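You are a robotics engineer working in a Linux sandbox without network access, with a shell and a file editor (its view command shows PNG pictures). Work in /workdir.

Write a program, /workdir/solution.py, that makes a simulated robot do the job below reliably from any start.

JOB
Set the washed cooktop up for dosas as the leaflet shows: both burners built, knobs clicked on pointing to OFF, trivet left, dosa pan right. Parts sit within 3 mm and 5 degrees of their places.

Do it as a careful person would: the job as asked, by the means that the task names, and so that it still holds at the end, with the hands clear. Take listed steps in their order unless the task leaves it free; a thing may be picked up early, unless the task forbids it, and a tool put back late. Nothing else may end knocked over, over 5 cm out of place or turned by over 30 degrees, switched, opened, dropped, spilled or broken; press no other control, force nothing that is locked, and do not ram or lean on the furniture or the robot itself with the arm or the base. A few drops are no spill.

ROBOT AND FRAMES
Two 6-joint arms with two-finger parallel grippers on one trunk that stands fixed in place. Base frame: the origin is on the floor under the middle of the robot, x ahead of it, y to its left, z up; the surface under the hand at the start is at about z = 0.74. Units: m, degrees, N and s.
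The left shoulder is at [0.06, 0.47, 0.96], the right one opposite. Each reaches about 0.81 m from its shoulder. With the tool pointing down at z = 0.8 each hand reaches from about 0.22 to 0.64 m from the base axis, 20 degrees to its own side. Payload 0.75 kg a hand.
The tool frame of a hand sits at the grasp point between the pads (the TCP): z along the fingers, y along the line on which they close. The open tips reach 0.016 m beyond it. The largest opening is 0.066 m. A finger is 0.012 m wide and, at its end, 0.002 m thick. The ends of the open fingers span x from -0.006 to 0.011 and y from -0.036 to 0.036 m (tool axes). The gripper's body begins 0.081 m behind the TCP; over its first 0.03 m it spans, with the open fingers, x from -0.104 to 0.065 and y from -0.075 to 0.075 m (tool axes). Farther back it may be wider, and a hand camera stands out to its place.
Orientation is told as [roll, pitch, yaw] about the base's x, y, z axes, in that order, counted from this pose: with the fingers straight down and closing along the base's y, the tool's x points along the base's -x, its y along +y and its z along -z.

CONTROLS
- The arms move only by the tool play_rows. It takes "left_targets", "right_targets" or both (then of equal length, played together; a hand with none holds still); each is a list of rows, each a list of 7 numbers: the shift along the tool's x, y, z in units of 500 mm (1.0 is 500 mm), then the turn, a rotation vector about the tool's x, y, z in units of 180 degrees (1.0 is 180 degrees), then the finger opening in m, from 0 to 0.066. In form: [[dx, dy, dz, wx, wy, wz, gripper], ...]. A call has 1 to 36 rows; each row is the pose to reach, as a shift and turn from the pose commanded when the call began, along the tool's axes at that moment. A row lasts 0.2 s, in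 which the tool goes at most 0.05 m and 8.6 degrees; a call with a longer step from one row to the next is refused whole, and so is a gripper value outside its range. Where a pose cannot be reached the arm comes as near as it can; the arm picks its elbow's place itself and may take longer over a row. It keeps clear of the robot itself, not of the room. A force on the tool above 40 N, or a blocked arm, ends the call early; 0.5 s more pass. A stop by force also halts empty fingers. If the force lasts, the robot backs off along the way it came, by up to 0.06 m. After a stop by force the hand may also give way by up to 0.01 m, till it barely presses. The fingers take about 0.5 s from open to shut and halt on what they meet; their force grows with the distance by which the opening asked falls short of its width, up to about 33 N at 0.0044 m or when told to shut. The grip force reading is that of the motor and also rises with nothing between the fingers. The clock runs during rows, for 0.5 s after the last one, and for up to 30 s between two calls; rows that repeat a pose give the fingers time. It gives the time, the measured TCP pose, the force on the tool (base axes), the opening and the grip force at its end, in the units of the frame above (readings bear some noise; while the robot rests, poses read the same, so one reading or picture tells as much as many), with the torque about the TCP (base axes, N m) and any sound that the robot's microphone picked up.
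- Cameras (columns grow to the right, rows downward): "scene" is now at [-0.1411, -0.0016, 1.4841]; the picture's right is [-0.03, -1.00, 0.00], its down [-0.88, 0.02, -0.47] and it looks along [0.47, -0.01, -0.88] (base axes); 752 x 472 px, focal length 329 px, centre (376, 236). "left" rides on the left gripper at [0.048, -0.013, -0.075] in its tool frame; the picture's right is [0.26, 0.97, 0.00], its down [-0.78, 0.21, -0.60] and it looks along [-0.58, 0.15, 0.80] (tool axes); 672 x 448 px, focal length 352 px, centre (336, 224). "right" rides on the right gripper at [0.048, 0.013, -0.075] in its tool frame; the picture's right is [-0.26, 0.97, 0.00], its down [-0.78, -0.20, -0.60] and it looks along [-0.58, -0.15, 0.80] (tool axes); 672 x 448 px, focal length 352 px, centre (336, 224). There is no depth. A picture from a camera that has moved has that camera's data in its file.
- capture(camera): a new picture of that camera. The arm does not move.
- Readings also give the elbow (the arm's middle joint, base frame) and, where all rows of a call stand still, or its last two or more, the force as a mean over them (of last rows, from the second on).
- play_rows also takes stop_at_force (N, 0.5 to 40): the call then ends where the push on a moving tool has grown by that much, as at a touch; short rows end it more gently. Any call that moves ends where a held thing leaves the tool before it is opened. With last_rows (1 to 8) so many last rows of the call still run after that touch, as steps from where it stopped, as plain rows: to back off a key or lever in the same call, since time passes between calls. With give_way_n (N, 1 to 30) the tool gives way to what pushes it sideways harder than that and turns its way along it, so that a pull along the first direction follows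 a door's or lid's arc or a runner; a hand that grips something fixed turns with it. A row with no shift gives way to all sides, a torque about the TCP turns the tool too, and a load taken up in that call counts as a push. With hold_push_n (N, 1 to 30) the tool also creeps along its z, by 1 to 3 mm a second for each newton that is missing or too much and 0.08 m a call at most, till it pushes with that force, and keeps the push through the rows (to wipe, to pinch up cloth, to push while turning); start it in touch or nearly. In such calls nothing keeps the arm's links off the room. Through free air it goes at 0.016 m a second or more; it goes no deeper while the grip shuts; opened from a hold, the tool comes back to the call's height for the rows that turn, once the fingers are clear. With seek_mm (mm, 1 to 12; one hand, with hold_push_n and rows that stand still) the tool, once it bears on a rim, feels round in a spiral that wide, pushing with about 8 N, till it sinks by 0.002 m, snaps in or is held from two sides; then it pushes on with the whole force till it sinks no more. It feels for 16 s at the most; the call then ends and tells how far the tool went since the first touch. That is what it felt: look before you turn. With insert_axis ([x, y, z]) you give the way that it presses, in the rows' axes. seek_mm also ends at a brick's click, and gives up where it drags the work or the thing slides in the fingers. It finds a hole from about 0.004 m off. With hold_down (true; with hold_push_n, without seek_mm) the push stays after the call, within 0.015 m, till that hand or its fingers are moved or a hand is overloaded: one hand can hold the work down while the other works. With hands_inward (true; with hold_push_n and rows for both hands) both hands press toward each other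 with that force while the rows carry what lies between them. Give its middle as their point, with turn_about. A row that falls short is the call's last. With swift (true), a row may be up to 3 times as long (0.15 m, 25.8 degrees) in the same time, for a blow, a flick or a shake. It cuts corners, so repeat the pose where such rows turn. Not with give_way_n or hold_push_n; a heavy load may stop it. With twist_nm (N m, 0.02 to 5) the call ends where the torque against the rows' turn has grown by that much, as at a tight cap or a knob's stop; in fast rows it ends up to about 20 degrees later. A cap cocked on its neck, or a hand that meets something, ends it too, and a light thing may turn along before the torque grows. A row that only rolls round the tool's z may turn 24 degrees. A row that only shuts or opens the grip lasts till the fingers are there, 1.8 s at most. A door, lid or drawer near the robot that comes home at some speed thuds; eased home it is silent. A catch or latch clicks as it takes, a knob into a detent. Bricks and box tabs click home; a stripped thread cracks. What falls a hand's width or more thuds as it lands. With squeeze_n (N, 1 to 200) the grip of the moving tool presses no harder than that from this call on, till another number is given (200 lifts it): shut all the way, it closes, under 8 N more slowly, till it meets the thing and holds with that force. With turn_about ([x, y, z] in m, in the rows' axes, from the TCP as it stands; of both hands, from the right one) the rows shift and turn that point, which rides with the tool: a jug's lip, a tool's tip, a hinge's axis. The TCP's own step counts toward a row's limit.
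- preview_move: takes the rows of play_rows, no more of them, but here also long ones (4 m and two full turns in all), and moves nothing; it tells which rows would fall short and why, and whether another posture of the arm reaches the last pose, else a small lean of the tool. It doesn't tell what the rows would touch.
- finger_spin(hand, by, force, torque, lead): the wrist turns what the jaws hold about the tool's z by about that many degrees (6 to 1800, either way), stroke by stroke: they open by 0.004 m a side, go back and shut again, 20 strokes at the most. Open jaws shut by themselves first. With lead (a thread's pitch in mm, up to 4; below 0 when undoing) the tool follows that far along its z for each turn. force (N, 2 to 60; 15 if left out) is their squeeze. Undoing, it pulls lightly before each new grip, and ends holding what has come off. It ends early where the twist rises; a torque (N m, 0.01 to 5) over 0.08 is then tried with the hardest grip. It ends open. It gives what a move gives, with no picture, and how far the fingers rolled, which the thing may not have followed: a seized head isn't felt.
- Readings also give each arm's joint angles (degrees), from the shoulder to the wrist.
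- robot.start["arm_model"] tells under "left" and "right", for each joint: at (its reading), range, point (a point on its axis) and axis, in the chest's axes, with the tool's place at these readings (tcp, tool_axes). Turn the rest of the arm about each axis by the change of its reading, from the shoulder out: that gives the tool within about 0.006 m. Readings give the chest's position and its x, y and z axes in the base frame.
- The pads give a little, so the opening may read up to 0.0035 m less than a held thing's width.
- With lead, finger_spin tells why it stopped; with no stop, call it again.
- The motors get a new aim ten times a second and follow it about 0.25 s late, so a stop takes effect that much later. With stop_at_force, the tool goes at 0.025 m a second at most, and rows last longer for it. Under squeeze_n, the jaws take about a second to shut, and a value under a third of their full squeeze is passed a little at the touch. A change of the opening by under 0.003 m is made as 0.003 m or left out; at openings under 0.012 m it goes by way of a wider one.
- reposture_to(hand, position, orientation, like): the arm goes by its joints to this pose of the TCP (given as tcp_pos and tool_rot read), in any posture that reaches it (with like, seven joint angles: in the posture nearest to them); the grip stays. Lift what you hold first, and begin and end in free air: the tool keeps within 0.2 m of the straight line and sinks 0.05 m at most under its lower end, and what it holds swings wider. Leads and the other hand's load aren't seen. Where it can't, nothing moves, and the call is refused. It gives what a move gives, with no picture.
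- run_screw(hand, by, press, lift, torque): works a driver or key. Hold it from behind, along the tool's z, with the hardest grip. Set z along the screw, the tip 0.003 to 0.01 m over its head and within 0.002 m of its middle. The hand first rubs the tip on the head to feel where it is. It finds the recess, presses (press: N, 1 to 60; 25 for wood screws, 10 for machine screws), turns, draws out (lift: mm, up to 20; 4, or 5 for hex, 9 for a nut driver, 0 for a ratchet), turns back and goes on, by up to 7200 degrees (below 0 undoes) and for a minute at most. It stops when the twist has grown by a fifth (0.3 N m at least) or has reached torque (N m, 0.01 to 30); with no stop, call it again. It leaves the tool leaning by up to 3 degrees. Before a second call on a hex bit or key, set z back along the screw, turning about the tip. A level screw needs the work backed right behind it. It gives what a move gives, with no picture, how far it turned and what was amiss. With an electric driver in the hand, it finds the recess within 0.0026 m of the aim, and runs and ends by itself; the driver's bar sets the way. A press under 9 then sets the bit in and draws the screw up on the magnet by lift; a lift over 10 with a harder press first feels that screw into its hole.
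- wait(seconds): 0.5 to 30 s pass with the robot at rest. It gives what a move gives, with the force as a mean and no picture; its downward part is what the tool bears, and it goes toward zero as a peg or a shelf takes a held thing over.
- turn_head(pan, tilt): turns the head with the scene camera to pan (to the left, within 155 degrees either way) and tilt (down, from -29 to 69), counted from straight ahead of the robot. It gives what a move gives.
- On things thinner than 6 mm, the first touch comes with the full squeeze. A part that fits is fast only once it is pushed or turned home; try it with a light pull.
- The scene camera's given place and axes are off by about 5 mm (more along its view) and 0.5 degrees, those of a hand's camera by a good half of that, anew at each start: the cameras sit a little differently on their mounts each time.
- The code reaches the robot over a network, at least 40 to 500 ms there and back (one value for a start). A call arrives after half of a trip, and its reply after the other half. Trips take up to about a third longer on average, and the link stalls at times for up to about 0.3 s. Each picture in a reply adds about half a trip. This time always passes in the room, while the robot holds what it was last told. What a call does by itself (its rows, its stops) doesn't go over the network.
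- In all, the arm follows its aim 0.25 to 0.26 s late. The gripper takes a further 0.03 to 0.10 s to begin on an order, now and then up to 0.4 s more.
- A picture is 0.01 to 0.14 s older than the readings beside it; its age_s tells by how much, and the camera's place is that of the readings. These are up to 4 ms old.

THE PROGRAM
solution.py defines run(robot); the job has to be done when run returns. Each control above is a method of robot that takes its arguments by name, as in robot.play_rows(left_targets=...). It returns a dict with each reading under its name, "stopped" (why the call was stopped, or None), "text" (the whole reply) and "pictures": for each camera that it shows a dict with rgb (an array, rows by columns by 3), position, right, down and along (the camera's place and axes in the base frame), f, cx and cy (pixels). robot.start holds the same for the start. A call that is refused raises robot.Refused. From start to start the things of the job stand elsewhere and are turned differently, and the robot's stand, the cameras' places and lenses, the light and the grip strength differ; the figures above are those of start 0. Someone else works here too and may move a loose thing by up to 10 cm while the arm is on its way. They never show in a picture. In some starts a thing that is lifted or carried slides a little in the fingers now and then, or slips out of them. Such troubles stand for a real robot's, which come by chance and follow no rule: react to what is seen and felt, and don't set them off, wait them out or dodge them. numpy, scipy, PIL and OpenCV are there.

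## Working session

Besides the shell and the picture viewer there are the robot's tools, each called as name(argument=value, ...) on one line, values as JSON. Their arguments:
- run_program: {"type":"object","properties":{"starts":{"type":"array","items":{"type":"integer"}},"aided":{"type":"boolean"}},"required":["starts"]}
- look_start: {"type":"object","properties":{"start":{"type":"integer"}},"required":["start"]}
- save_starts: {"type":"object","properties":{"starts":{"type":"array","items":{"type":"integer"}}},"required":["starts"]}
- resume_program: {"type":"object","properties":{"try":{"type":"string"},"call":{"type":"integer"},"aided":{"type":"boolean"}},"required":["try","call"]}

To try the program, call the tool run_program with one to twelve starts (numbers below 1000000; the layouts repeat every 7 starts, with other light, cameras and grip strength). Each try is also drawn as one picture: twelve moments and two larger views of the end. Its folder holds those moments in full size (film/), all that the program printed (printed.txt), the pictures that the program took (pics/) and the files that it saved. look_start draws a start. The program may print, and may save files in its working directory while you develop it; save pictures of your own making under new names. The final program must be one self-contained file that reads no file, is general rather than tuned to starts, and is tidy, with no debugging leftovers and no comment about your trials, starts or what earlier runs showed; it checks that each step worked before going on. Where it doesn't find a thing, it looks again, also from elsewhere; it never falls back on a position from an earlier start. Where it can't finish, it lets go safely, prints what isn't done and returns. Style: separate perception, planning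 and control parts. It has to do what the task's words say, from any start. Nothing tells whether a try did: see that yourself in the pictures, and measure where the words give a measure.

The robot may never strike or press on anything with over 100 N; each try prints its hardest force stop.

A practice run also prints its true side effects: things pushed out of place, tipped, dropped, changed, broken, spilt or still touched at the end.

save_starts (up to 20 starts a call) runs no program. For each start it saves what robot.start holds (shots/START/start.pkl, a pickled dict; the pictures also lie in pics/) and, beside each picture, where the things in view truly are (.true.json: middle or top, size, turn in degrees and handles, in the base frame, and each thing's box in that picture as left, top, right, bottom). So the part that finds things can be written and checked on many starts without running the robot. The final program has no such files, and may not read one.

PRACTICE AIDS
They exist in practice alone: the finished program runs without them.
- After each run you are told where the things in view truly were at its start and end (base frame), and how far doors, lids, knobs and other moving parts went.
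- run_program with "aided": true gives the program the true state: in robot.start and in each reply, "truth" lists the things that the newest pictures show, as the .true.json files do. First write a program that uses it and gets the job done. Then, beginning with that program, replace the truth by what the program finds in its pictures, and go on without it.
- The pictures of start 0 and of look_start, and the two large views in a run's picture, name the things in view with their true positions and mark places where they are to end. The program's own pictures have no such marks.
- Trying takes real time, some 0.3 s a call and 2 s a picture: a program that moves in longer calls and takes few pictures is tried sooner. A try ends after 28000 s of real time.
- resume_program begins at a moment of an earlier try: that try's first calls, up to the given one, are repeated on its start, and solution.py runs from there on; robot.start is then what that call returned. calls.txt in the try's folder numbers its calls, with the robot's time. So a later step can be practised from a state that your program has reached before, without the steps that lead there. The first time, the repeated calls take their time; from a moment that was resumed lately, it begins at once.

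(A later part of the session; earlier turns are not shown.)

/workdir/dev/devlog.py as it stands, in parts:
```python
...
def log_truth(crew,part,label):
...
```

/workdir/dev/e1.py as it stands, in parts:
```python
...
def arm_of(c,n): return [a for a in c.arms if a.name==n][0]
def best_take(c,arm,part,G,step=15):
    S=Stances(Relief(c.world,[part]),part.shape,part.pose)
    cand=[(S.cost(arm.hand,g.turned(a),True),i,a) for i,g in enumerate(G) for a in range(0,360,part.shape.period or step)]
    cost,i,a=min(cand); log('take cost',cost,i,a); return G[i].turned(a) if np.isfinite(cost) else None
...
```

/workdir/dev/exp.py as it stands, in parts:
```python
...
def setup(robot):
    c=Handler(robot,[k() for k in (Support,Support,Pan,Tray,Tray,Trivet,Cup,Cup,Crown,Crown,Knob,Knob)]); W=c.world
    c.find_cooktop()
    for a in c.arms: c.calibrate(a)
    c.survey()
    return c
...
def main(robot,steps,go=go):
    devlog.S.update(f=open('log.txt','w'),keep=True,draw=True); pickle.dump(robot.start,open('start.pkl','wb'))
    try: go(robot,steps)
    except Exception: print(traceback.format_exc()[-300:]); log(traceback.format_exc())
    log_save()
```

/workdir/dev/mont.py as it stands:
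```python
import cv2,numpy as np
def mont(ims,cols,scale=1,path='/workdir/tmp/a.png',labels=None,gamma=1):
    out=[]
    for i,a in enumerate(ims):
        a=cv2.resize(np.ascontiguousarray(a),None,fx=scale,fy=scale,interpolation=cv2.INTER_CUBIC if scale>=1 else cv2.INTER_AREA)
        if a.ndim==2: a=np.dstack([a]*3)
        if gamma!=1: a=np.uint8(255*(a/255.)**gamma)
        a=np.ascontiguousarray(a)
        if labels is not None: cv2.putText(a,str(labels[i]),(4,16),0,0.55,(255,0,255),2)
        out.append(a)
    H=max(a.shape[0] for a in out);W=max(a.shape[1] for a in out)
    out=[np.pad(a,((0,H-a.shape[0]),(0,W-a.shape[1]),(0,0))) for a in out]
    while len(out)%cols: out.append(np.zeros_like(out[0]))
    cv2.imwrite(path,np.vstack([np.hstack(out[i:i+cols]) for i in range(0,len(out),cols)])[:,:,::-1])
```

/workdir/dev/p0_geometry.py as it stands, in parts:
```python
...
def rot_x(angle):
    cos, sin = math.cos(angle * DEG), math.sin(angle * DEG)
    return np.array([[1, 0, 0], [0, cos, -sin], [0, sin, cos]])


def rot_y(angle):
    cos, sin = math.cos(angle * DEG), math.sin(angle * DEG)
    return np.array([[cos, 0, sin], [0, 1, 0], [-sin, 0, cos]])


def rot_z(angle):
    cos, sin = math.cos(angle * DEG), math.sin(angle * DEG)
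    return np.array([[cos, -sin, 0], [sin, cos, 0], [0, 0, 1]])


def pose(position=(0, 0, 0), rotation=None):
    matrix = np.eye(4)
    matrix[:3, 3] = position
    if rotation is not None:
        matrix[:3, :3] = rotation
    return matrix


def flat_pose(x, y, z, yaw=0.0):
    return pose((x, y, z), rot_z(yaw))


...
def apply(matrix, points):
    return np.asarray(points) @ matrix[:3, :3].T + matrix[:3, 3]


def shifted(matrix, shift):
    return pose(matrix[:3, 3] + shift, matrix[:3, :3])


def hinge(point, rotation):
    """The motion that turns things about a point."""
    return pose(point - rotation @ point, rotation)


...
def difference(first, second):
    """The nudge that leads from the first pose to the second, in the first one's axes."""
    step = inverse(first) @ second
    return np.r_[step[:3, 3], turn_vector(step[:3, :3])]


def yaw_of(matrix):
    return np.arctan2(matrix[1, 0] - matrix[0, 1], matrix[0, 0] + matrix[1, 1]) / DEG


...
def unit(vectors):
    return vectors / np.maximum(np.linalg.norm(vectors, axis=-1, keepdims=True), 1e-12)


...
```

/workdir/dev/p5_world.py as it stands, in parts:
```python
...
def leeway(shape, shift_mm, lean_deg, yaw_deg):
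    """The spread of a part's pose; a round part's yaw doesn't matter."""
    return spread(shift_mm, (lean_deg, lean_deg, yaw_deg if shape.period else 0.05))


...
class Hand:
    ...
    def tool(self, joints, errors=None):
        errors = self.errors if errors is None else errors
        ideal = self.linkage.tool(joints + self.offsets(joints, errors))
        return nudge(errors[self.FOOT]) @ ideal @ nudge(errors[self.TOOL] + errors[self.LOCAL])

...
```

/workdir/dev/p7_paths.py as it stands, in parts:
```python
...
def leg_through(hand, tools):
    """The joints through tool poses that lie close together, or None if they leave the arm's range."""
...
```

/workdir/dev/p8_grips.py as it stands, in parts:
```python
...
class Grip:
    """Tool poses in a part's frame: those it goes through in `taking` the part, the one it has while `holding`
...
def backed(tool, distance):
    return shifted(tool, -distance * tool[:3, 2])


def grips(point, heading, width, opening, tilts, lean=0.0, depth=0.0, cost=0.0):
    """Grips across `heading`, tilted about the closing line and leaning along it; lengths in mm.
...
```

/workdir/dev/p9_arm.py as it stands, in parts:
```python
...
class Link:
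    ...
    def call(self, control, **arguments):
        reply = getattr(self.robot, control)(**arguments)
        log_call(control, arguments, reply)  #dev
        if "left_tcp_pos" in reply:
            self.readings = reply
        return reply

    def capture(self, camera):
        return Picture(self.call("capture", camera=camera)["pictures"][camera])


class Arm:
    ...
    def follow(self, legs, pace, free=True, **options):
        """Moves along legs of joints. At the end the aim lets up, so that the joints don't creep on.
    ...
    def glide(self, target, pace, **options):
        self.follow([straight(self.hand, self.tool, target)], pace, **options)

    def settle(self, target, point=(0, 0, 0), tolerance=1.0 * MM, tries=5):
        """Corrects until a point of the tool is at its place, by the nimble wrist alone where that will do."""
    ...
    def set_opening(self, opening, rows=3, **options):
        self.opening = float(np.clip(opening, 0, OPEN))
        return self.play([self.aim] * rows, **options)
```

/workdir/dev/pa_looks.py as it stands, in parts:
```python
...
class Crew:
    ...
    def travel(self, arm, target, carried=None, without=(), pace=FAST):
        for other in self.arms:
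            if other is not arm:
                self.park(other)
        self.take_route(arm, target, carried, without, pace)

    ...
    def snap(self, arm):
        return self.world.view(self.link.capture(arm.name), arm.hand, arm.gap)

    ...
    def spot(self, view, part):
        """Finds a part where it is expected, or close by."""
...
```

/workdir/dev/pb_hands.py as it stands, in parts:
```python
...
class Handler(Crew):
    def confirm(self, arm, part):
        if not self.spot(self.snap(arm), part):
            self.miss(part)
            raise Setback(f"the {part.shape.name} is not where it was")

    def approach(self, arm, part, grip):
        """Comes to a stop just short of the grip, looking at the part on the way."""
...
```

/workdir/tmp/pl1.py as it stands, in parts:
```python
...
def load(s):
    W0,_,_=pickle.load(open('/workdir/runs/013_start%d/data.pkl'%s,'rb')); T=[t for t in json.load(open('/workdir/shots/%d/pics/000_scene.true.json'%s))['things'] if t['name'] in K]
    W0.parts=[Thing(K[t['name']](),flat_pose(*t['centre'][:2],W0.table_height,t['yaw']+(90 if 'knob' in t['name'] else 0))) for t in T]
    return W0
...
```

```bash
cd /workdir; cat dev/pa_looks.py dev/pb_hands.py dev/exp.py dev/e1.py dev/e2.py dev/devlog.py dev/replay.py dev/sh.py dev/shp.py
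```

```text
from p9_arm import *  #dev

# ======================================================================================
# Control 2: looking.
# ======================================================================================


class Crew:
    """Both arms and the cameras, working on one picture of the world."""
    HEAD_TILT = 52
    # Poses over the cooktop for calibrating a hand: x, y toward its own side, z, tilt, spin.
    CALIBRATION = ((-0.13, 0.165, 0.10, 5, -100), (-0.13, 0.165, 0.10, 5, -15), (-0.15, 0.0, 0.12, 25, 0),
                   (-0.13, 0.165, 0.10, 5, 75), (-0.10, 0.0, 0.13, 30, 155), (-0.02, 0.135, 0.13, 35, 155))
    SURVEY = ((0.3, 0), (0.3, -0.24), (0.3, 0.24), (0.32, -0.48), (0.32, 0.48), (0.63, 0.42), (0.63, -0.42),
              (0.25, 0.1), (0.25, -0.1), (0.55, 0.1), (0.55, -0.2), (0.45, -0.62), (0.45, 0.6))

    def __init__(self, robot, shapes):
        self.link = Link(robot)
        self.world = World(robot.start, shapes)
        self.arms = [Arm(self.link, hand) for hand in self.world.hands.values()]
        self.seated, self.last_seen = [], {}

    def rest_pose(self, arm):
        return pose((0.28, 0.52 * arm.hand.side, 1.08), tool_facing(0, 0, 0))

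    def travel(self, arm, target, carried=None, without=(), pace=FAST):
        for other in self.arms:
            if other is not arm:
                self.park(other)
        self.take_route(arm, target, carried, without, pace)

    def take_route(self, arm, target, carried=None, without=(), pace=FAST):
        legs = route(arm.hand, Relief(self.world, without), arm.tool, target, carried)
        if legs is None:
            raise Setback("there is no clear way")
        arm.follow(legs, pace)

    def park(self, arm):
        if norm(arm.tool[:3, 3] - self.rest_pose(arm)[:3, 3]) > 0.06:
            self.take_route(arm, self.rest_pose(arm))

    def snap(self, arm):
        return self.world.view(self.link.capture(arm.name), arm.hand, arm.gap)

    def overview(self):
        for arm in self.arms:
            self.park(arm)
        return self.world.view(self.link.capture("scene"), self.world.head)

    def find_cooktop(self):
        for arm in self.arms:
            arm.reposture(self.rest_pose(arm))
        for tilt in (self.HEAD_TILT, self.HEAD_TILT - 8, self.HEAD_TILT + 8):
            self.link.call("turn_head", pan=0, tilt=tilt)
            view = self.world.view(self.link.capture("scene"), self.world.head)
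            self.world.put(self.world.cooktop, flat_pose(0.61, -0.03, 0.835), spread((40, 40, 3), (0.05, 0.05, 3)))
            if self.world.observe(view, self.world.cooktop):
                return view
        raise Setback("the cooktop is not in sight")

    def calibrate(self, arm):
        """Finds the camera's seat and the joints' offsets from several looks at the cooktop."""
        hand, pictures = arm.hand, []
        for x, y, z, tilt, spin in self.CALIBRATION:
            point = apply(self.world.cooktop.pose, (x, y * hand.side, z))
            tool = pose(point, tool_facing(heading_to(hand, point), tilt, spin * hand.side))
            if joint_margin(hand.joints_for(tool)) > 0:
                self.travel(arm, tool)
                pictures.append(self.link.capture(arm.name))
        if len(pictures) < 3 or not hand.find_mount(pictures, arm.gap):
            raise Setback("a hand camera can't be calibrated")
        world = self.world
        pictures.sort(key=lambda picture: -world.match(world.view(picture, hand, arm.gap), world.cooktop))
        fits = [world.observe(world.view(picture, hand, arm.gap), world.cooktop, 1.3) for picture in pictures]
        log("calibrated", arm.name, hand.errors[:8], self.world.cooktop.pose[:3, 3] / MM)  #dev
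        if sum(fit is not None for fit in fits) < 3:
            raise Setback("an arm can't be calibrated")

    def inspect(self, point, distance=0.32, elevation=80, heading=None):
        """A view of a point through the hand camera that gets there best."""
        relief = Relief(self.world)
        for arm in sorted(self.arms, key=lambda arm: norm(arm.hand.linkage.shoulder - point)):
            for tool in viewpoints(arm.hand, relief, point, distance, elevation, heading)[:3]:
                if route(arm.hand, relief, arm.tool, tool) is not None:
                    arm.opening = OPEN
                    self.travel(arm, tool)
                    return self.snap(arm)
        raise Setback("a place can't be looked at")

    def spot(self, view, part):
        """Finds a part where it is expected, or close by."""
        if self.world.observe(view, part):
            return True
        wider = leeway(part.shape, (9, 9, 4 if part.holder else 1), 6 if part.holder else 1, 7)
        self.world.loosen(part, wider)
        if self.world.observe(view, part, strictness=1.1):
            return True
        self.world.loosen(part, -wider)
        return False

    def review(self, view):
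        """Follows the loose parts that lie in plain sight; those that aren't there count as missing."""
        for part in self.world.parts:
            if part.pose is not None and part.holder is None and part not in self.seated:
                if self.world.share_in_sight(view, part) > 0.7 and not self.spot(view, part):
                    self.miss(part)

    def miss(self, part):
        log("MISSING", part.shape.name, part.pose[:3, 3] / MM)  #dev
        self.last_seen[part], part.pose, part.holder = part.pose[:3, 3], None, None

    def missing(self):
        return [part for part in self.world.parts if part.pose is None]

    def survey(self):
        """Looks for missing parts: where they were last seen, from the head, and then all over the table."""
        for part, point in list(self.last_seen.items()):
            for heading in (None, 90, -90):
                if part.pose is None:
                    point = np.r_[point[:2], floors(self.world, point[None])]
                    discover(self.world, self.inspect(point, elevation=80 if heading is None else 65, heading=heading), point)
        self.last_seen.clear()
        if self.missing():
            discover(self.world, self.overview())
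        for x, y in self.SURVEY:
            if self.missing():
                view = self.inspect(np.array([x, y, self.world.table_height]))
                self.review(view)
                discover(self.world, view)
from pa_looks import *  #dev

# ======================================================================================
# Control 3: taking a part and putting it down.
# ======================================================================================

HOVER = {Cup: 0.037, Tray: 0.012, Crown: 0.015, Knob: 0.022, Support: 0.014, Trivet: 0.01, Pan: 0.012}
WEIGHT = {Cup: 1.0, Tray: 0.5, Crown: 1.0, Knob: 0.2, Support: 1.5, Trivet: 1.5, Pan: 4.0}
FULL_SQUEEZE = 200
TUNE = dict(press=9, squeeze=16)  #dev


class Handler(Crew):
    def confirm(self, arm, part):
        if not self.spot(self.snap(arm), part):
            self.miss(part)
            raise Setback(f"the {part.shape.name} is not where it was")

    def approach(self, arm, part, grip):
        """Comes to a stop just short of the grip, looking at the part on the way."""
        def stance(back):
            return backed(part.pose @ grip.taking[0], back)

        relief = Relief(self.world, [part])
        backs = [back for back in (FAR, 0.08) if joint_margin(arm.hand.joints_for(stance(back))) > 0
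                 and all(room(relief, stance(share * back), OPEN) > 0.005 for share in (1, 0.7))]
        arm.opening = OPEN if backs else grip.opening
        for back in backs[:1]:
            self.travel(arm, stance(back))
            self.confirm(arm, part)
            arm.opening = grip.opening
            arm.glide(stance(NEAR), CARRY)
        if not backs:
            self.travel(arm, stance(NEAR))
        self.confirm(arm, part)
        if np.isinf(Stances(Relief(self.world, [part]), part.shape, part.pose).cost(arm.hand, grip, taking=True)):
            raise Setback("there is no room for the grip")
        arm.settle(stance(NEAR), FINGERTIP, tolerance=1.5 * MM)

    def rock(self, arm, part, grip):
        """Grips lightly with the fingertips pressed on the table, and rocks through the grip's poses."""
        arm.glide(backed(part.pose @ grip.taking[0], 2 * MM), SLOW)
        arm.load = -TUNE["press"]
        arm.glide(shifted(part.pose @ grip.taking[0], -2 * MM * UP), CREEP, free=False)
        arm.set_opening(0, rows=6, squeeze_n=TUNE["squeeze"])
        log("rock from", difference(part.pose @ grip.taking[0], arm.tool) / U6, arm.gap / MM)  #dev
        start = shifted(arm.tool, -MM * UP) @ inverse(grip.taking[0])
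        arm.follow([leg_through(arm.hand, [start @ tool for tool in grip.taking])], 1.5 * CREEP, free=False)
        log("rocked", difference(part.pose @ grip.taking[-1], arm.tool) / U6, arm.gap / MM)  #dev

    def take(self, arm, part, grip):
        world = self.world
        self.approach(arm, part, grip)
        log_truth(self, part, "before")  #dev
        if len(grip.taking) > 1:
            self.rock(arm, part, grip)
            held = inverse(grip.holding)
        else:
            arm.glide(shifted(part.pose @ grip.holding, -1.5 * MM * UP), SLOW, free=False)
            log("at grip", difference(part.pose @ grip.holding, arm.tool) / U6, "dz", (arm.tool - part.pose @ grip.holding)[2, 3] / MM)  #dev
            held = inverse(arm.tool) @ part.pose
        arm.set_opening(0, rows=4, squeeze_n=FULL_SQUEEZE)
        log("gap", arm.gap / MM, self.link.readings[arm.name + "_gripper_force"])  #dev
        world.put(part, held, leeway(part.shape, 2, 4, 3), arm.hand)
        self.spot(self.snap(arm), part)
        log_truth(self, part, "closed")  #dev
        arm.load = WEIGHT[type(part.shape)]
        arm.glide(shifted(arm.tool, 0.04 * UP), SLOW)
        world.loosen(part, leeway(part.shape, 1, 4, 1))
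        self.spot(self.snap(arm), part)
        log("gap", arm.gap / MM, "in hand", difference(inverse(grip.holding), part.pose) / U6, self.link.readings[arm.name + "_contact_force"])  #dev
        log_truth(self, part, "lifted")  #dev

    def put(self, arm, part, seat, grip):
        world, kind = self.world, type(part.shape)
        release = seat @ grip.leaving @ inverse(grip.holding)

        def stance(height):
            return shifted(world.cooktop.pose @ release, height * UP) @ inverse(part.pose)

        def look():
            view = self.snap(arm)
            self.spot(view, part)
            world.observe(view, world.cooktop)

        self.travel(arm, stance(HOVER[kind] + 0.025), carried=part, pace=CARRY)
        world.loosen(part, leeway(part.shape, 1, 2, 1))
        look()
        log("gap", arm.gap / MM, "in hand", difference(inverse(grip.holding), part.pose) / U6, self.link.readings[arm.name + "_contact_force"])  #dev
        arm.glide(stance(HOVER[kind]), SLOW)
        look()
        arm.settle(stance(HOVER[kind]), part.pose[:3, 3])
        log_truth(self, part, "hover")  #dev
        arm.glide(stance(-2 * MM), SLOW if kind is Cup else CREEP, free=False)
        log("down", difference(world.cooktop.pose @ release, arm.tool @ part.pose) / U6, self.link.readings[arm.name + "_contact_force"])  #dev
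        look()
        log_truth(self, part, "down")  #dev
        if kind is Knob:
            for depth in (8, 14, 20, 26):
                arm.play([shifted(arm.aim, -0.006 * UP)] * 3)
                log("press", difference(world.cooktop.pose @ release, arm.tool @ part.pose) / U6, self.link.readings[arm.name + "_contact_force"])  #dev
                look()
                log_truth(self, part, "press")  #dev
        arm.load = 0.0
        arm.glide(arm.tool, CREEP, free=False)
        world.put(part, arm.tool @ part.pose @ grip.holding @ inverse(grip.leaving), leeway(part.shape, 2, 2, 3))
        arm.set_opening(grip.opening, rows=4)
        arm.glide(backed(arm.tool, NEAR), SLOW)
        look()
        log("left at", difference(world.cooktop.pose @ seat, part.pose) / U6)  #dev
        log_truth(self, part, "left")  #dev

    def back_off(self, arm):
        for part in self.world.parts:
            if part.holder is arm.hand:
                part.pose = arm.tool @ part.pose
                self.miss(part)
        arm.load, arm.bias = 0.0, np.zeros(6)
        if arm.opening == 0:
            arm.set_opening(arm.gap + 0.012, squeeze_n=FULL_SQUEEZE)
        if arm.tool[2, 3] < 0.9:
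            arm.glide(backed(arm.tool, 0.03), SLOW)
from pb_hands import *
import devlog,pickle,traceback,json
K={'burner cup':Cup,'washed drip tray':Tray,'brass burner crown':Crown,'washed pan support':Support,'washed trivet':Trivet,'washed dosa pan':Pan,'cooktop knob':Knob}
SE={Cup:(0,-.071,0),Tray:(0,-.012,0),Crown:(0,-.0063,0),Knob:(-.1657,.002,0),Support:(0,0,45),Trivet:(0,.0308,-90),Pan:(0,.0308,-65)}
def setup(robot):
    c=Handler(robot,[k() for k in (Support,Support,Pan,Tray,Tray,Trivet,Cup,Cup,Crown,Crown,Knob,Knob)]); W=c.world
    c.find_cooktop()
    for a in c.arms: c.calibrate(a)
    c.survey()
    return c
def go(robot,steps):
    c=setup(robot); W=c.world; done=c.seated
    log('cooktop',W.cooktop.pose[:3,3]/MM,yaw_of(W.cooktop.pose))
    for kind,side in steps:
        x,z,yaw=SE[kind]
        for k in range(4):
            if k: c.survey()
            part=max((p for p in W.parts if type(p.shape) is kind and p not in done and p.pose is not None),key=lambda p:p.pose[1,3]*side)
            goal=W.cooktop.pose@flat_pose(x,.135*side,z,yaw)
            st=[W.cooktop.pose@flat_pose(-.148,0,0,y) for y in range(0,part.shape.period or 1,max(15,part.shape.period//12))]
            m=plan_move(W,part,goal,st)
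            if m is None: log('===== NO PLAN',kind.__name__,side); break
            arm=[a for a in c.arms if a.hand is m.hand][0]; seat=inverse(W.cooktop.pose)@m.goal
            log('=====',kind.__name__,side,m.hand.name,'tilt',180-lean_of(m.grip.taking[0]),'cost',m.cost,'goal',m.goal[:3,3]/MM,yaw_of(m.goal))
            try:
                c.take(arm,part,m.grip); c.put(arm,part,seat,m.grip)
            except Setback as e:
                log('SETBACK',e); c.back_off(arm); continue
            if norm(m.goal[:3,3]-goal[:3,3])<.001: done.append(part); break
    for a in c.arms: c.park(a)
def main(robot,steps,go=go):
    devlog.S.update(f=open('log.txt','w'),keep=True,draw=True); pickle.dump(robot.start,open('start.pkl','wb'))
    try: go(robot,steps)
    except Exception: print(traceback.format_exc()[-300:]); log(traceback.format_exc())
    log_save()
from exp import *
def arm_of(c,n): return [a for a in c.arms if a.name==n][0]
def best_take(c,arm,part,G,step=15):
    S=Stances(Relief(c.world,[part]),part.shape,part.pose)
    cand=[(S.cost(arm.hand,g.turned(a),True),i,a) for i,g in enumerate(G) for a in range(0,360,part.shape.period or step)]
    cost,i,a=min(cand); log('take cost',cost,i,a); return G[i].turned(a) if np.isfinite(cost) else None
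def state(c,arm,part,label):
    r=c.link.readings; c.world.loosen(part,leeway(part.shape,2,5,2)); c.spot(c.snap(arm),part)
    log(label,'F',r[arm.name+'_contact_force'],'T',r[arm.name+'_wrist_torque'],'gap',arm.gap/MM); log_truth(c,part,label)
def trial(c,arm,part,G,name,lifts=(.03,.03),wait=8):
    log('=====',name); g=best_take(c,arm,part,G)
    if g is None: return
    try:
        c.take(arm,part,g); low=shifted(arm.tool,-.04*UP)
        for h in lifts: arm.glide(shifted(arm.tool,h*UP),SLOW); state(c,arm,part,'up')
        c.link.call('wait',seconds=wait); state(c,arm,part,'waited')
        arm.glide(shifted(arm.tool,-.015*UP),SLOW); state(c,arm,part,'down')
        arm.glide(low,SLOW,free=False); state(c,arm,part,'back')
        arm.load=0; arm.glide(arm.tool,CREEP,free=False); arm.set_opening(g.opening,rows=4)
    except Setback as e: log('SETBACK',e)
    c.back_off(arm); arm.glide(shifted(arm.tool,.04*UP),SLOW); c.survey()
def go1(robot,steps):
    c=setup(robot); W=c.world; L,R=arm_of(c,'left'),arm_of(c,'right')
    sup=max((p for p in W.parts if type(p.shape) is Support),key=lambda p:p.pose[1,3]); pan=[p for p in W.parts if type(p.shape) is Pan][0]
    trial(c,L,sup,grips((71,0,10.5),90,54,66,[0]),'edge 0')
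    trial(c,L,sup,grips((71,0,10.5),90,54,66,[-24,24]),'edge 24')
    trial(c,L,sup,grips((71,0,10.5),90,54,66,[0],lean=8),'edge lean 8')
    trial(c,L,sup,[g.turned(45) for g in grips((96,0,0),90,11,24,[0])],'bar 0')
    trial(c,L,sup,[g.turned(45) for g in grips((96,0,0),90,11,24,[-24,24])],'bar 24')
    WEIGHT[Pan]=6
    trial(c,R,pan,[g.turned(a) for a in range(30,151,10) for g in grips((112,0,14.5),90,4,12,[0],lean=47,depth=11)],'pan',lifts=(.03,.03,.03,.03))
from e1 import *
def go2(robot,steps):
    c=setup(robot); W=c.world; L,R=arm_of(c,'left'),arm_of(c,'right')
    pan=[p for p in W.parts if type(p.shape) is Pan][0]
    for pt,d,el,h in (((.19,-.2,.76),.3,25,110),((.38,-.32,.76),.25,25,50),((.19,-.42,.76),.25,35,180)):
        try: c.inspect(np.array(pt),d,el,h); log('pic',c.link.readings['right_tcp_pos'])
        except Setback as e: log(e)
    for r in (131,141,151,163):
        log('=====',r); G=grips((r,0,13),0,50,66,[0]); g=best_take(c,R,pan,G)
        try:
            c.approach(R,pan,g); R.glide(pan.pose@g.holding,SLOW,free=False); R.set_opening(0,rows=6,squeeze_n=200)
            log('gap',R.gap/MM,'tool in pan',(inverse(pan.pose)@R.tool)[:3,3]/MM); c.snap(R); c.link.call('wait',seconds=4)
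            log('gap',R.gap/MM,'tool in pan',(inverse(pan.pose)@R.tool)[:3,3]/MM,c.link.readings['right_contact_force'])
            if r in (131,151):
                R.load=5; low=R.tool
                for dz in (.02,.02,-.02):
                    R.glide(shifted(R.tool,dz*UP),SLOW,free=False); c.link.call('wait',seconds=2); c.snap(R); log(dz,'gap',R.gap/MM,c.link.readings['right_contact_force'],c.link.readings['right_wrist_torque']); log_truth(c,pan,'')
                R.glide(low,SLOW,free=False); R.load=0; R.glide(low,SLOW,free=False)
            R.set_opening(OPEN); R.glide(shifted(R.tool,.05*UP),SLOW)
        except Setback as e: log('SETBACK',e); c.back_off(R); c.survey()
import numpy as np, pickle, time, cv2, os
np.set_printoptions(suppress=True,linewidth=220,precision=2)
U6=np.r_[[.001]*3,[np.pi/180]*3]
S=dict(f=None,calls=[],n=0,t=0,fits=0,draw=False,stdout=False,keep=False,start=None)
def fmt(a): return '%.3g'%a if isinstance(a,(float,np.floating)) and abs(a)<100 else '%.0f'%a if isinstance(a,(float,np.floating)) else str(a)
def log(*a):
    s='[%d %.0fs] '%(S['n'],S['t'])+' '.join(map(fmt,a))
    if S['stdout']: print(s)
    if S['f']: S['f'].write(s+'\n'); S['f'].flush()
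def log_call(name,k,r):
    S['n']+=1; S['t']=r.get('time_s',S['t'])
    if S['keep']: S['calls'].append((name,k,r))
    if 'truth' in r: S['truth']=r['truth']
    if r.get('stopped'): log('STOP',name,r['stopped'])
    for l in r.get('text','').split('\n'):
        if any(w in l.lower() for w in ('sound','heard','click','thud','short','microph')): log('  >',l[:200])
def log_save():
    if S['keep']: pickle.dump(S['calls'],open('log.pkl','wb'))
def log_fit(world,view,thing,expected,fit,mask,good):
    from p0_geometry import difference
    log('  fit',view.camera.name,thing.shape.name,'held' if thing.holder else '','OK' if good else 'BAD','sup',fit.support,'len',round(fit.length),'sur',fit.surprise,difference(expected,fit.pose)/U6,'sd',np.sqrt(np.diag(fit.covariance))/U6)
    if S['draw']:
        from viz import overlay
        t0=time.process_time()
        os.makedirs('fits',exist_ok=True); a=overlay(view.picture,[(thing.shape,fit.pose,mask)],1.5)
        cv2.imwrite('fits/%03d_%s%s.jpg'%(S['n'],thing.shape.name.replace(' ','_'),'' if good else '_BAD'),a[:,:,::-1])
NAMES={'Cup':'burner cup','Tray':'washed drip tray','Crown':'brass burner crown','Support':'washed pan support','Trivet':'washed trivet','Pan':'washed dosa pan','Knob':'cooktop knob'}
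def log_truth(crew,part,label):
    if 'truth' not in S: return
    from p0_geometry import apply,yaw_of,lean_of,wrap
    P=part.pose
    if part.holder is not None: P=[a for a in crew.arms if a.hand is part.holder][0].tool@P
    kind=type(part.shape).__name__; c=apply(P,(0,0,part.shape.height/2))
    T=[t for t in S['truth'] if t['name']==NAMES[kind]]
    if not T: return log('TRUTH',label,'not in view')
    t=min(T,key=lambda t:np.linalg.norm(c-t['centre'])); yaw=t['yaw']+(90 if kind=='Knob' else 0)
    log('TRUTH',label,kind,np.array(t['centre'])*1000,'z',np.array(t['foot_top_z'])*1000,'yaw',yaw,'tilt',t['tilt'],'| est-true',(c-t['centre'])*1000,'dyaw',wrap(yaw_of(P)-yaw,part.shape.period) if part.shape.period else 0,'lean',lean_of(P))
import pickle,glob,sys,numpy as np
class Done(Exception): pass
class Replay:
    "answers calls with the logged replies of a run"
    class Refused(Exception): pass
    def __init__(s,run):
        d=glob.glob('/workdir/runs/'+run+'*')[0]; s.L=pickle.load(open(d+'/log.pkl','rb')); s.i=0
        import os
        s.start=pickle.load(open(d+'/start.pkl','rb')) if os.path.exists(d+'/start.pkl') else pickle.load(open('/workdir/shots/%s/start.pkl'%d.split('start')[-1],'rb'))
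    def __getattr__(s,name):
        def f(**k):
            if s.i>=len(s.L) or s.L[s.i][0]!=name: raise Done((s.i,name))
            s.i+=1; return s.L[s.i-1][2]
        return f
import sys,glob,cv2; sys.path.insert(0,'/workdir/dev')
from mont import mont
d=sys.argv[1]; cols=int(sys.argv[2]); sc=float(sys.argv[3]); F=[f for p in sys.argv[4:] for f in sorted(glob.glob(glob.glob('/workdir/runs/'+d+'*')[0]+'/'+p))]
mont([cv2.imread(f)[:,:,::-1] for f in F],cols,sc,labels=[f.split('/')[-1][:30] for f in F])
import sys,glob,pickle,numpy as np; sys.path.insert(0,'/workdir/dev')
from mont import mont
L=pickle.load(open(glob.glob('/workdir/runs/'+sys.argv[1]+'*')[0]+'/log.pkl','rb')); N=[int(a) for a in sys.argv[4:]]
mont([np.uint8(list(L[n-1][2]['pictures'].values())[0]['rgb']) for n in N],int(sys.argv[2]),float(sys.argv[3]),labels=N,gamma=.7)
```

```bash
cd /workdir; python3 - <<'E'
import json,glob
for s in range(7):
    f=sorted(glob.glob(f'shots/{s}/pics/*scene*.true.json'))[0]
    J=json.load(open(f)); J=J if isinstance(J,list) else J.get('things',J)
    for t in J:
        if 'pan' in t['name'] and 'support' not in t['name']: print(s,{k:v for k,v in t.items() if k!='box'})
    if s==0: print([t['name'] for t in J])
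E
grep -v "short\|  fit \|settle\|sighting" runs/029*/log.txt | tail -32 | cut -c1-220; grep -v "short\|  fit \|settle\|sighting" runs/028*/log.txt | tail -22 | cut -c1-220; grep -h "\] gap [0-9.]* [0-9.]*$" runs/02*/log.txt | head -30
```

```text
0 {'name': 'washed dosa pan', 'centre': [0.672, -0.513, 0.753], 'size': [0.351, 0.251, 0.026], 'yaw': 2.0, 'tilt': 0, 'foot_top_z': [0.74, 0.766]}
['burner cup', 'washed drip tray', 'brass burner crown', 'washed pan support', 'burner cup', 'washed drip tray', 'brass burner crown', 'washed pan support', 'washed trivet', 'washed dosa pan', 'cooktop knob', 'cooktop knob']
1 {'name': 'washed dosa pan', 'centre': [0.62, -0.458, 0.753], 'size': [0.351, 0.251, 0.026], 'yaw': -3.0, 'tilt': 0, 'foot_top_z': [0.74, 0.766]}
2 {'name': 'washed dosa pan', 'centre': [0.645, -0.43, 0.753], 'size': [0.351, 0.251, 0.026], 'yaw': -12.0, 'tilt': 0, 'foot_top_z': [0.74, 0.766]}
3 {'name': 'washed dosa pan', 'centre': [0.615, -0.484, 0.753], 'size': [0.351, 0.251, 0.026], 'yaw': -17.0, 'tilt': 0, 'foot_top_z': [0.74, 0.766]}
4 {'name': 'washed dosa pan', 'centre': [0.648, -0.463, 0.753], 'size': [0.351, 0.251, 0.026], 'yaw': 7.0, 'tilt': 0, 'foot_top_z': [0.74, 0.766]}
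5 {'name': 'washed dosa pan', 'centre': [0.624, -0.47, 0.753], 'size': [0.351, 0.251, 0.026], 'yaw': -6.0, 'tilt': 0, 'foot_top_z': [0.74, 0.766]}
6 {'name': 'washed dosa pan', 'centre': [0.652, -0.515, 0.753], 'size': [0.351, 0.251, 0.026], 'yaw': 23.0, 'tilt': 0, 'foot_top_z': [0.74, 0.766]}
[31 80s] found knob [ 239.79 -158.84  737.09] 123 1.3
[33 103s] pic [0.2271, -0.315, 0.9321]
[35 107s] pic [0.3056, -0.4088, 0.8724]
[37 112s] pic [0.3113, -0.4287, 0.8611]
[37 112s] ===== 131
[37 112s] take cost 0.327 1 180
[43 128s] gap 61.2 tool in pan [-127.07    0.49   28.09]
[45 133s] gap 61.2 tool in pan [-127.08    0.47   28.09] [-1.0, 1.1, 0.3]
[48 138s] 0.02 gap 57.7 [-0.6, -0.4, -8.3] [0.06, 0.02, 0.07]
[48 138s] TRUTH  Pan [ 674. -513.  759.] z [735. 783.] yaw 2 tilt 4 | est-true [ 3.67 -0.41 -6.96] dyaw -0.333 lean 0.202
[51 144s] 0.02 gap 54.2 [4.7, -1.0, -7.4] [0.07, 0.14, 0.0]
[51 144s] TRUTH  Pan [ 675. -513.  765.] z [730. 800.] yaw 2 tilt 7 | est-true [  2.67  -0.41 -12.96] dyaw -0.333 lean 0.202
[54 149s] -0.02 gap 53.8 [-0.9, 0.8, -5.0] [0.2, 0.14, 0.02]
[54 149s] TRUTH  Pan [ 676. -513.  756.] z [737. 775.] yaw 2 tilt 2 | est-true [ 1.67 -0.41 -3.96] dyaw -0.333 lean 0.202
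[58 159s] ===== 141
[58 159s] take cost 0.327 1 180
[65 172s] gap 53.8 tool in pan [-136.13   -0.9    28.81]
[67 177s] gap 53.8 tool in pan [-136.14   -0.9    28.81] [1.9, -0.4, 0.4]
[69 182s] ===== 151
[69 182s] take cost 0.327 1 180
[76 195s] gap 44.5 tool in pan [-147.2    -0.44   28.21]
[78 200s] gap 44.5 tool in pan [-147.22   -0.49   28.19] [3.8, 0.9, 0.1]
[81 206s] 0.02 gap 41.3 [7.1, -2.2, -7.4] [0.03, 0.17, 0.05]
[81 206s] TRUTH  Pan [ 682. -513.  759.] z [735. 783.] yaw 2 tilt 4 | est-true [ 3.28  0.   -7.03] dyaw -0.518 lean 0.205
[84 211s] 0.02 gap 37.1 [3.7, 0.1, -5.9] [-0.07, 0.15, -0.03]
[84 211s] TRUTH  Pan [ 684. -512.  766.] z [730. 802.] yaw 2 tilt 7 | est-true [  1.28  -1.   -14.03] dyaw -0.518 lean 0.205
[87 217s] -0.02 gap 35.5 [-0.6, -0.3, -5.8] [0.07, -0.05, 0.03]
[87 217s] TRUTH  Pan [ 686. -513.  757.] z [736. 779.] yaw 2 tilt 3 | est-true [-0.72  0.   -5.03] dyaw -0.518 lean 0.205
[91 226s] ===== 163
[91 226s] take cost 0.327 1 180
[97 238s] gap 34.3 tool in pan [-159.73   -0.29   29.33]
[99 242s] gap 34.3 tool in pan [-159.74   -0.32   29.3 ] [-3.1, 1.9, 0.3]
[143 350s] TRUTH before Pan [ 672. -513.  753.] z [740. 766.] yaw 2 tilt 0 | est-true [ 5.47 -0.39 -1.18] dyaw -0.202 lean 0.31
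[144 353s] at grip [-2.65 -1.83 -1.04 -0.08 -0.45  0.04] dz -0.632
[145 355s] gap 4.7 33.3
[146 355s] TRUTH closed Pan [ 672. -513.  753.] z [740. 766.] yaw 2 tilt 0 | est-true [ 5.47 -0.23 -0.84] dyaw -0.292 lean 0.318
[148 358s] gap 6.2 in hand [  7.18  -3.31 -16.83  -2.79   6.56  -1.01] [1.7, -1.3, -12.9]
[148 358s] TRUTH lifted Pan [ 671. -511.  766.] z [725. 808.] yaw -1 tilt 8 | est-true [13.49 -2.78 -2.6 ] dyaw 1.31 lean 7.38
[150 361s] up F [2.7, -1.7, -15.9] T [-0.38, 0.52, -0.08] gap 9
[150 361s] TRUTH up Pan [ 667. -512.  777.] z [712. 842.] yaw -3 tilt 14 | est-true [17.52  1.22  9.42] dyaw 2.87 lean 20.6
[152 364s] up F [3.9, -2.1, -15.2] T [-0.55, 0.54, 0.06] gap 11.3
[152 364s] TRUTH up Pan [ 664. -513.  789.] z [699. 879.] yaw -4 tilt 21 | est-true [17.1   1.01  6.9 ] dyaw 3.45 lean 26.8
[154 368s] up F [0.0, 0.5, -12.5] T [-0.39, 0.32, 0.23] gap 10.1
[154 368s] TRUTH up Pan [ 664. -514.  800.] z [689. 911.] yaw -8 tilt 28 | est-true [15.83  7.5  25.58] dyaw 8.05 lean 26.6
[156 371s] up F [2.8, -0.3, -14.7] T [-0.58, 0.38, -0.03] gap 11.7
[156 371s] TRUTH up Pan [ 657. -516.  813.] z [681. 945.] yaw -11 tilt 34 | est-true [20.94 13.03 37.03] dyaw 11.3 lean 26.8
[158 380s] waited F [0.5, 0.5, -14.2] T [-0.53, 0.62, -0.03] gap 12.1
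[158 380s] TRUTH waited Pan [ 657. -516.  814.] z [680. 948.] yaw -11 tilt 35 | est-true [21.5  12.83 38.58] dyaw 11.2 lean 26.7
[160 383s] down F [-3.6, 2.0, -9.7] T [-0.37, 0.51, 0.16] gap 11.7
[160 383s] TRUTH down Pan [ 662. -518.  808.] z [679. 937.] yaw -13 tilt 33 | est-true [23.7  19.87 22.82] dyaw 9.77 lean 59.7
[161 386s] STOP play_rows stopped in row 8 (right hand): the held thing left the tool; the commanded pose is now the measured one
[161 386s] SETBACK stopped in row 8 (right hand): the held thing left the tool; the commanded pose is now the measured one
[161 386s] MISSING dosa pan [ 690.1  -516.92  808.32]
[166 398s] found dosa pan [ 686.3  -502.84  740.02] 160 2.14
[38 110s] gap 56.2 33.2
[66 172s] gap 56.9 33.4
[90 227s] gap 43.7 32.5
[106 265s] gap 41.7 32.2
[37 113s] gap 56.2 33
[59 161s] gap 56.9 33.5
[80 206s] gap 55.8 32.4
[100 248s] gap 57.3 32.8
[122 294s] gap 12.1 33
[150 344s] gap 12.5 33.2
[178 395s] gap 2.3 32.8
[200 444s] gap 0 25.1
[221 490s] gap 2.3 32.8
[234 526s] gap 2.3 32.9
[260 581s] gap 16.4 33.1
[281 629s] gap 16.4 32.7
[304 680s] gap 4.3 33
[318 708s] gap 4.7 32.7
[332 737s] gap 4.7 33.1
[346 766s] gap 0 25.8
[38 114s] gap 53 33.1
[63 172s] gap 53.8 33
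[88 229s] gap 53.8 32.3
[113 285s] gap 9 33.6
[128 317s] gap 8.6 32.9
[145 355s] gap 4.7 33.3
```

```bash
cd /workdir; python3 dev/shp.py 029 2 1.0 33 35 37 41; python3 - <<'E'
import pickle,glob
L=pickle.load(open(glob.glob('/workdir/runs/029*')[0]+'/log.pkl','rb'))
print([(i+1,c[1].get('camera')) for i,c in enumerate(L) if c[0]=='capture'])
E
```

```text
[(4, 'scene'), (6, 'left'), (8, 'left'), (10, 'left'), (12, 'left'), (14, 'left'), (16, 'left'), (19, 'right'), (21, 'right'), (23, 'right'), (25, 'right'), (27, 'right'), (29, 'right'), (31, 'scene'), (33, 'right'), (35, 'right'), (37, 'right'), (39, 'right'), (41, 'right'), (44, 'right'), (48, 'right'), (51, 'right'), (54, 'right'), (60, 'right'), (62, 'right'), (66, 'right'), (71, 'right'), (73, 'right'), (77, 'right'), (81, 'right'), (84, 'right'), (87, 'right'), (93, 'right'), (95, 'right'), (98, 'right')]
```

```bash
cd /workdir; python3 dev/shp.py 029 2 1.0 31 39 41 44; cat dev/viz.py | head -40
```

```text
from p1_edges import *
from mont import mont
def overlay(pic,items,scale=2,crop=None,gamma=0.7,showmask=True):
    "items: (shape,pose,mask)"
    a=np.uint8(255*(pic.rgb/255.)**gamma); a=cv2.resize(a,None,fx=scale,fy=scale,interpolation=cv2.INTER_CUBIC); allp=[]
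    for shape,P,mask in items:
        m=pic.blocked if mask is None else mask
        if showmask:
            for c in cv2.findContours(m,cv2.RETR_LIST,cv2.CHAIN_APPROX_NONE)[0]: cv2.polylines(a,[np.int32((c+.5)*scale)],True,(0,120,255),1)
        t=Trace(pic,shape.outline(inverse(P)[:3,3]),P,mask)
        if len(t.pixels)==0: continue
        off,cl=nearest_edges(pic,t,1.5); allp.append(t.pixels)
        for p,o,c in zip(t.pixels,off,cl):
            q=(p+.5)*scale-.5; cv2.circle(a,(int(round(q[0]*8)),int(round(q[1]*8))),6,(0,255,0) if abs(o)<1 and c>.3 else (255,0,0),-1,shift=3)
    if crop and allp:
        p=np.vstack(allp); c=(p.min(0)+p.max(0))/2; x0=int(np.clip(c[0]-crop[0]/2,0,pic.width-crop[0])*scale); y0=int(np.clip(c[1]-crop[1]/2,0,pic.height-crop[1])*scale)
        a=a[y0:y0+int(crop[1]*scale),x0:x0+int(crop[0]*scale)]
    return a
def bundle(obs,make,par,free,iters=6,reach=(4,3,2.5,2,1.5,1.5),verbose=True):
    "obs: dicts pic,pose,expected,cov,mask,(arg). make(par,obs)->shape with a point count independent of par. Refines par and poses."
    par=dict(par)
    for it,rc in enumerate(reach):
        Hs=np.eye(len(free))*1e4; gs=np.zeros(len(free)); sup=[]
        for o in obs:
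            sh=make(par,o); f=refine(o['pic'],sh,o['pose'],o['expected'],o['cov'],o.get('mask'),[rc,rc]); o['pose']=f.pose; o['fit']=f; sup.append(f.support)
            eye=inverse(f.pose)[:3,3]; t=Trace(o['pic'],sh.outline(eye),f.pose,o.get('mask'))
            if len(t.pixels)<8: continue
            off,cl=nearest_edges(o['pic'],t,rc); w=t.weight*cl/(1+(off/(0.5*rc))**2)**2/0.75**2; J=[]
            from scipy.spatial import cKDTree
            for k in free:
                q=dict(par); q[k]+=1e-4; t2=make(q,o).outline(eye); d,i=cKDTree(t2.points).query(t.outline.points)
                p2=o['pic'].project(apply(f.pose,t2.points[i])); J.append(np.where(d<3e-3,((p2-t.pixels)*t.normal).sum(1)/1e-4,0))
            J=np.array(J).T; A=t.across; S=np.linalg.inv(o['cov']); Hp=(A.T*w)@A+S; B=(J.T*w)@A; gp=(A.T*w)@off-S@difference(o['expected'],f.pose)
            Hs+=(J.T*w)@J-B@np.linalg.solve(Hp,B.T); gs+=(J.T*w)@off-B@np.linalg.solve(Hp,gp)
        d=np.linalg.solve(Hs,gs); sd=np.sqrt(np.diag(np.linalg.inv(Hs)))
        for k,x in zip(free,d): par[k]+=np.clip(x,-.002,.002)
        if verbose and it==len(reach)-1: print('sup %.2f'%np.mean(sup),' '.join(f'{k}={par[k]*1000:.2f}({s*1000:.2f})' for k,s in zip(free,sd)))
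    return par
```

View /workdir/tmp/a.png

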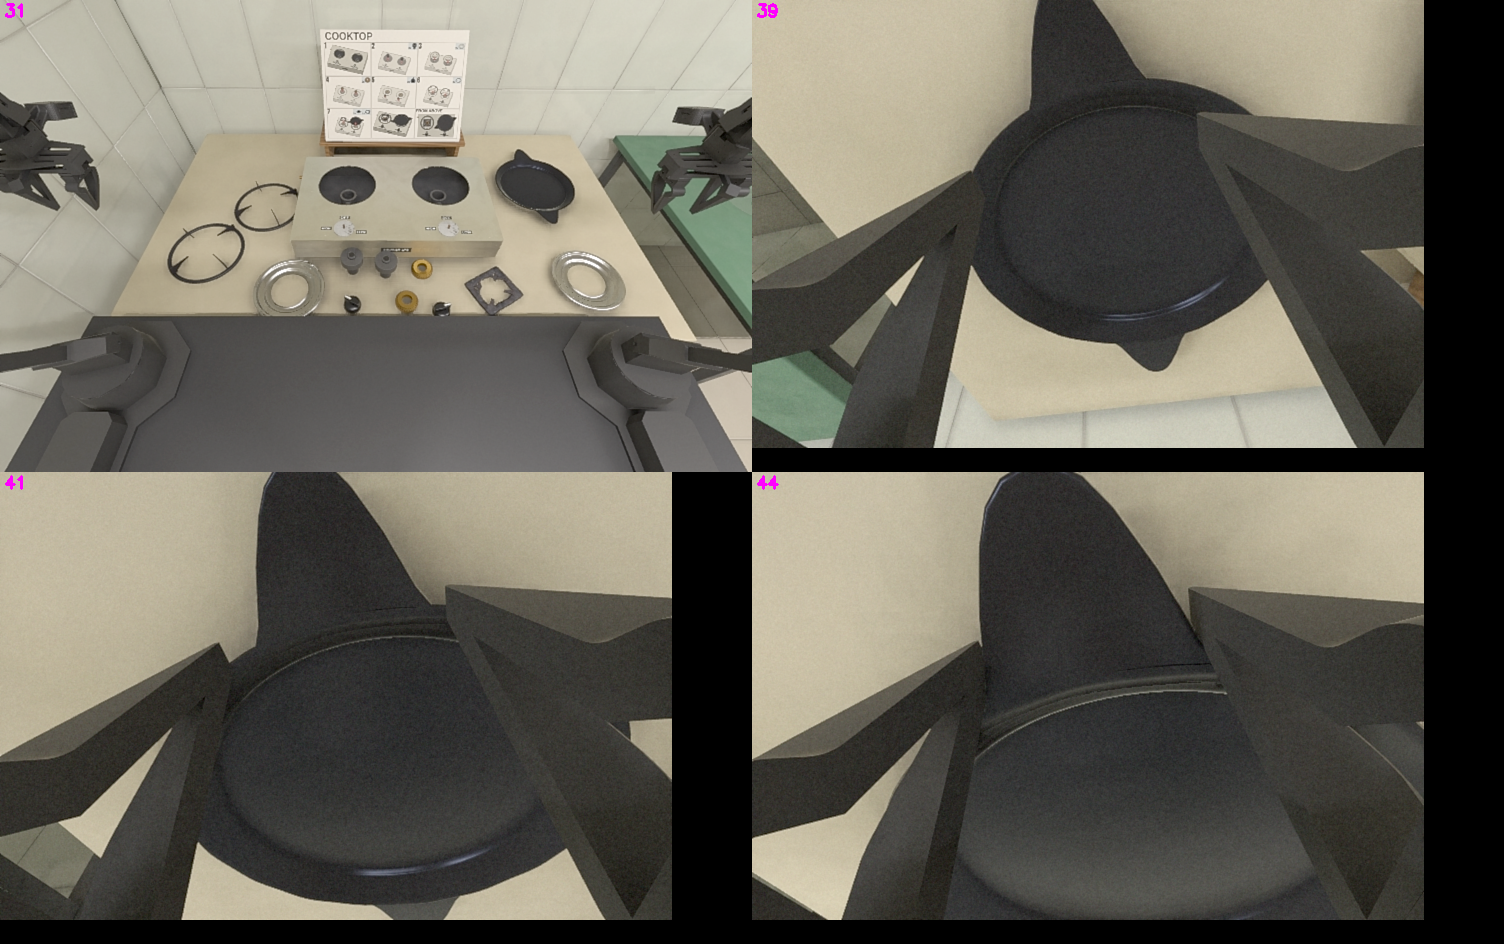

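```bash
cd /workdir
cat > dev/e3.py <<'E'
from e1 import *
BASE_R,TIP=0.100,np.array([-0.1755,0,0.021])
def reared(angle):
    "pan pose (in its lying frame) with ear +x raised by angle"
    first=math.degrees(math.atan2(TIP[2],-TIP[0]-BASE_R))
    a=hinge(np.array([-BASE_R,0,0]),rot_y(-min(angle,first)))
    return hinge(apply(a,TIP),rot_y(-max(angle-first,0)))@a
def ear_pinch(psi,m,r=.150,ov=.032,gap=None,half=.021):
    flat=np.array([[-math.sin(psi*DEG),0,-math.cos(psi*DEG)],[-math.cos(psi*DEG),0,math.sin(psi*DEG)],[0,1,0]])
    flat=rot_y(-3.4)@flat
    edge=np.array([r,0,.0205])-half*flat[:,2]
    axes=flat@rot_x(m)
    g=ov*math.tan(m*DEG)+.004/math.cos(m*DEG) if gap is None else gap
    return pose(edge+axes@np.array([-.0042,g/2,ov-.016]),axes)
def F(c,arm): 
    r=c.link.readings; return np.array(r[arm.name+'_contact_force']),np.array(r[arm.name+'_wrist_torque'])
def tr(c,label):
    for t in devlog.S.get('truth',[]):
        if 'dosa' in t['name']: log('TRUTH',label,np.array(t['centre'])*1000,'yaw',t['yaw'],'tilt',t['tilt'],t['foot_top_z'])
def turn_pan(c,R,pan,az):
    g=best_take(c,R,pan,grips((140,0,13),0,54,66,[0]))
    c.approach(R,pan,g); R.glide(pan.pose@g.holding,SLOW,free=False); R.set_opening(0,rows=6,squeeze_n=15)
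    ear=unit(g.holding[:3,3]*[1,1,0]); now=math.degrees(math.atan2(*(pan.pose[:3,:3]@ear)[1::-1]))%360
    wheel=apply(pan.pose,-.033*ear); mid=hinge(wheel,rot_z(215-now)); d=rot_z(215)[:,0]
    s=max((wheel[0]-.57)/-d[0],0); pull=pose(s*d)
    M=[hinge(wheel,rot_z(a)) for a in np.linspace(0,215-now,6)]+[pose(k*s*d)@mid for k in (.25,.5,.75,1)]+[pull@hinge(wheel,rot_z(a)) for a in np.linspace(215-now,az-now,8)[1:]]
    t0=R.tool; R.follow([leg_through(R.hand,[m@t0 for m in M])],SLOW*1.5,free=False)
    log('turned gap',R.gap/MM,*F(c,R)); c.world.put(pan,M[-1]@pan.pose,leeway(pan.shape,(10,10,1),.5,6)); log('expected',pan.pose[:3,3]/MM,yaw_of(pan.pose))
    R.set_opening(OPEN,squeeze_n=200); R.glide(shifted(R.tool,.08*UP),CARRY); c.spot(c.snap(R),pan); log_truth(c,pan,'turned')
def go3(robot,steps):
    c=setup(robot); W=c.world; L,R=arm_of(c,'left'),arm_of(c,'right')
    pan=[p for p in W.parts if type(p.shape) is Pan][0]
    for p in W.parts:
        if p is not pan and p.pose[1,3]<-.2: p.pose=shifted(p.pose,[0,0,0])
    turn_pan(c,R,pan,265)
    if pan.pose[1,0]>0: pan.pose=pan.pose@flat_pose(0,0,0,180)
    psi=75; t=ear_pinch(psi,35,gap=.036); g=Grip([t],t,t,.004,.034,0)
    c.travel(R,backed(pan.pose@t,.12)); c.confirm(R,pan); R.opening=.034
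    R.glide(backed(pan.pose@t,.05),CARRY); c.confirm(R,pan); R.settle(backed(pan.pose@t,.05),FINGERTIP)
    R.glide(pan.pose@t,SLOW,free=False); log('at',difference(pan.pose@t,R.tool)/U6,*F(c,R)); c.snap(R); tr(c,'at')
    R.set_opening(0,rows=6,squeeze_n=200); log('gap',R.gap/MM,*F(c,R)); c.snap(R); tr(c,'closed')
    P=pan.pose; tool=lambda a:P@reared(a)@ear_pinch(psi,max(35-1.75*a,0))
    def to(a0,a1,load):
        R.load=load; R.follow([leg_through(R.hand,[R.tool]+[tool(a) for a in np.linspace(a0,a1,2+int(abs(a1-a0)/4))[1:]])],SLOW,free=False)
        c.link.call('wait',seconds=.5); log('angle',a1,'gap',R.gap/MM,*F(c,R),'off',(R.tool-tool(a1))[:3,3]/MM,difference(tool(a1),R.tool)[3:]/DEG); c.link.capture('scene'); tr(c,'')
    A=[0,10,20,30,25,30,25,45,65,88]
    for a0,a1 in zip(A,A[1:]): to(a0,a1,7)
    c.snap(R); low=R.tool; R.load=14
    for dz in (.03,.06,.03,.06,.03):
        R.glide(shifted(low,dz*UP),SLOW,free=False); c.link.call('wait',seconds=3); log('hang',dz,'gap',R.gap/MM,*F(c,R),'off',(R.tool-low)[:3,3]/MM); c.link.capture('scene'); tr(c,'')
    c.snap(R); R.glide(low,SLOW,free=False)
    A=[88,65,45,20,0]
    for a0,a1 in zip(A,A[1:]): to(a0,a1,7)
    R.load=0; R.glide(tool(0),CREEP,free=False); R.set_opening(.04); R.glide(backed(R.tool,.06),SLOW); c.snap(R); tr(c,'end')
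E
cat > solution.py <<'E'
import sys; sys.path.insert(0,'/workdir/dev')
from e3 import *
def run(robot): main(robot,None,go3)
E
cd dev; python3 - <<'E'
from e3 import *
print(ear_pinch(75,35)); print(ear_pinch(75,0)); print(reared(90))
E
```

```text
[[-0.96 -0.2  -0.18  0.15]
 [-0.26  0.55  0.79  0.  ]
 [-0.06  0.81 -0.59  0.02]
 [ 0.    0.    0.    1.  ]]
[[-0.96 -0.06 -0.26  0.16]
 [-0.26  0.    0.97 -0.  ]
 [-0.06  1.   -0.02  0.02]
 [ 0.    0.    0.    1.  ]]
[[ 0.    0.   -1.   -0.16]
 [ 0.    1.    0.    0.  ]
 [ 1.    0.    0.    0.18]
 [ 0.    0.    0.    1.  ]]
```

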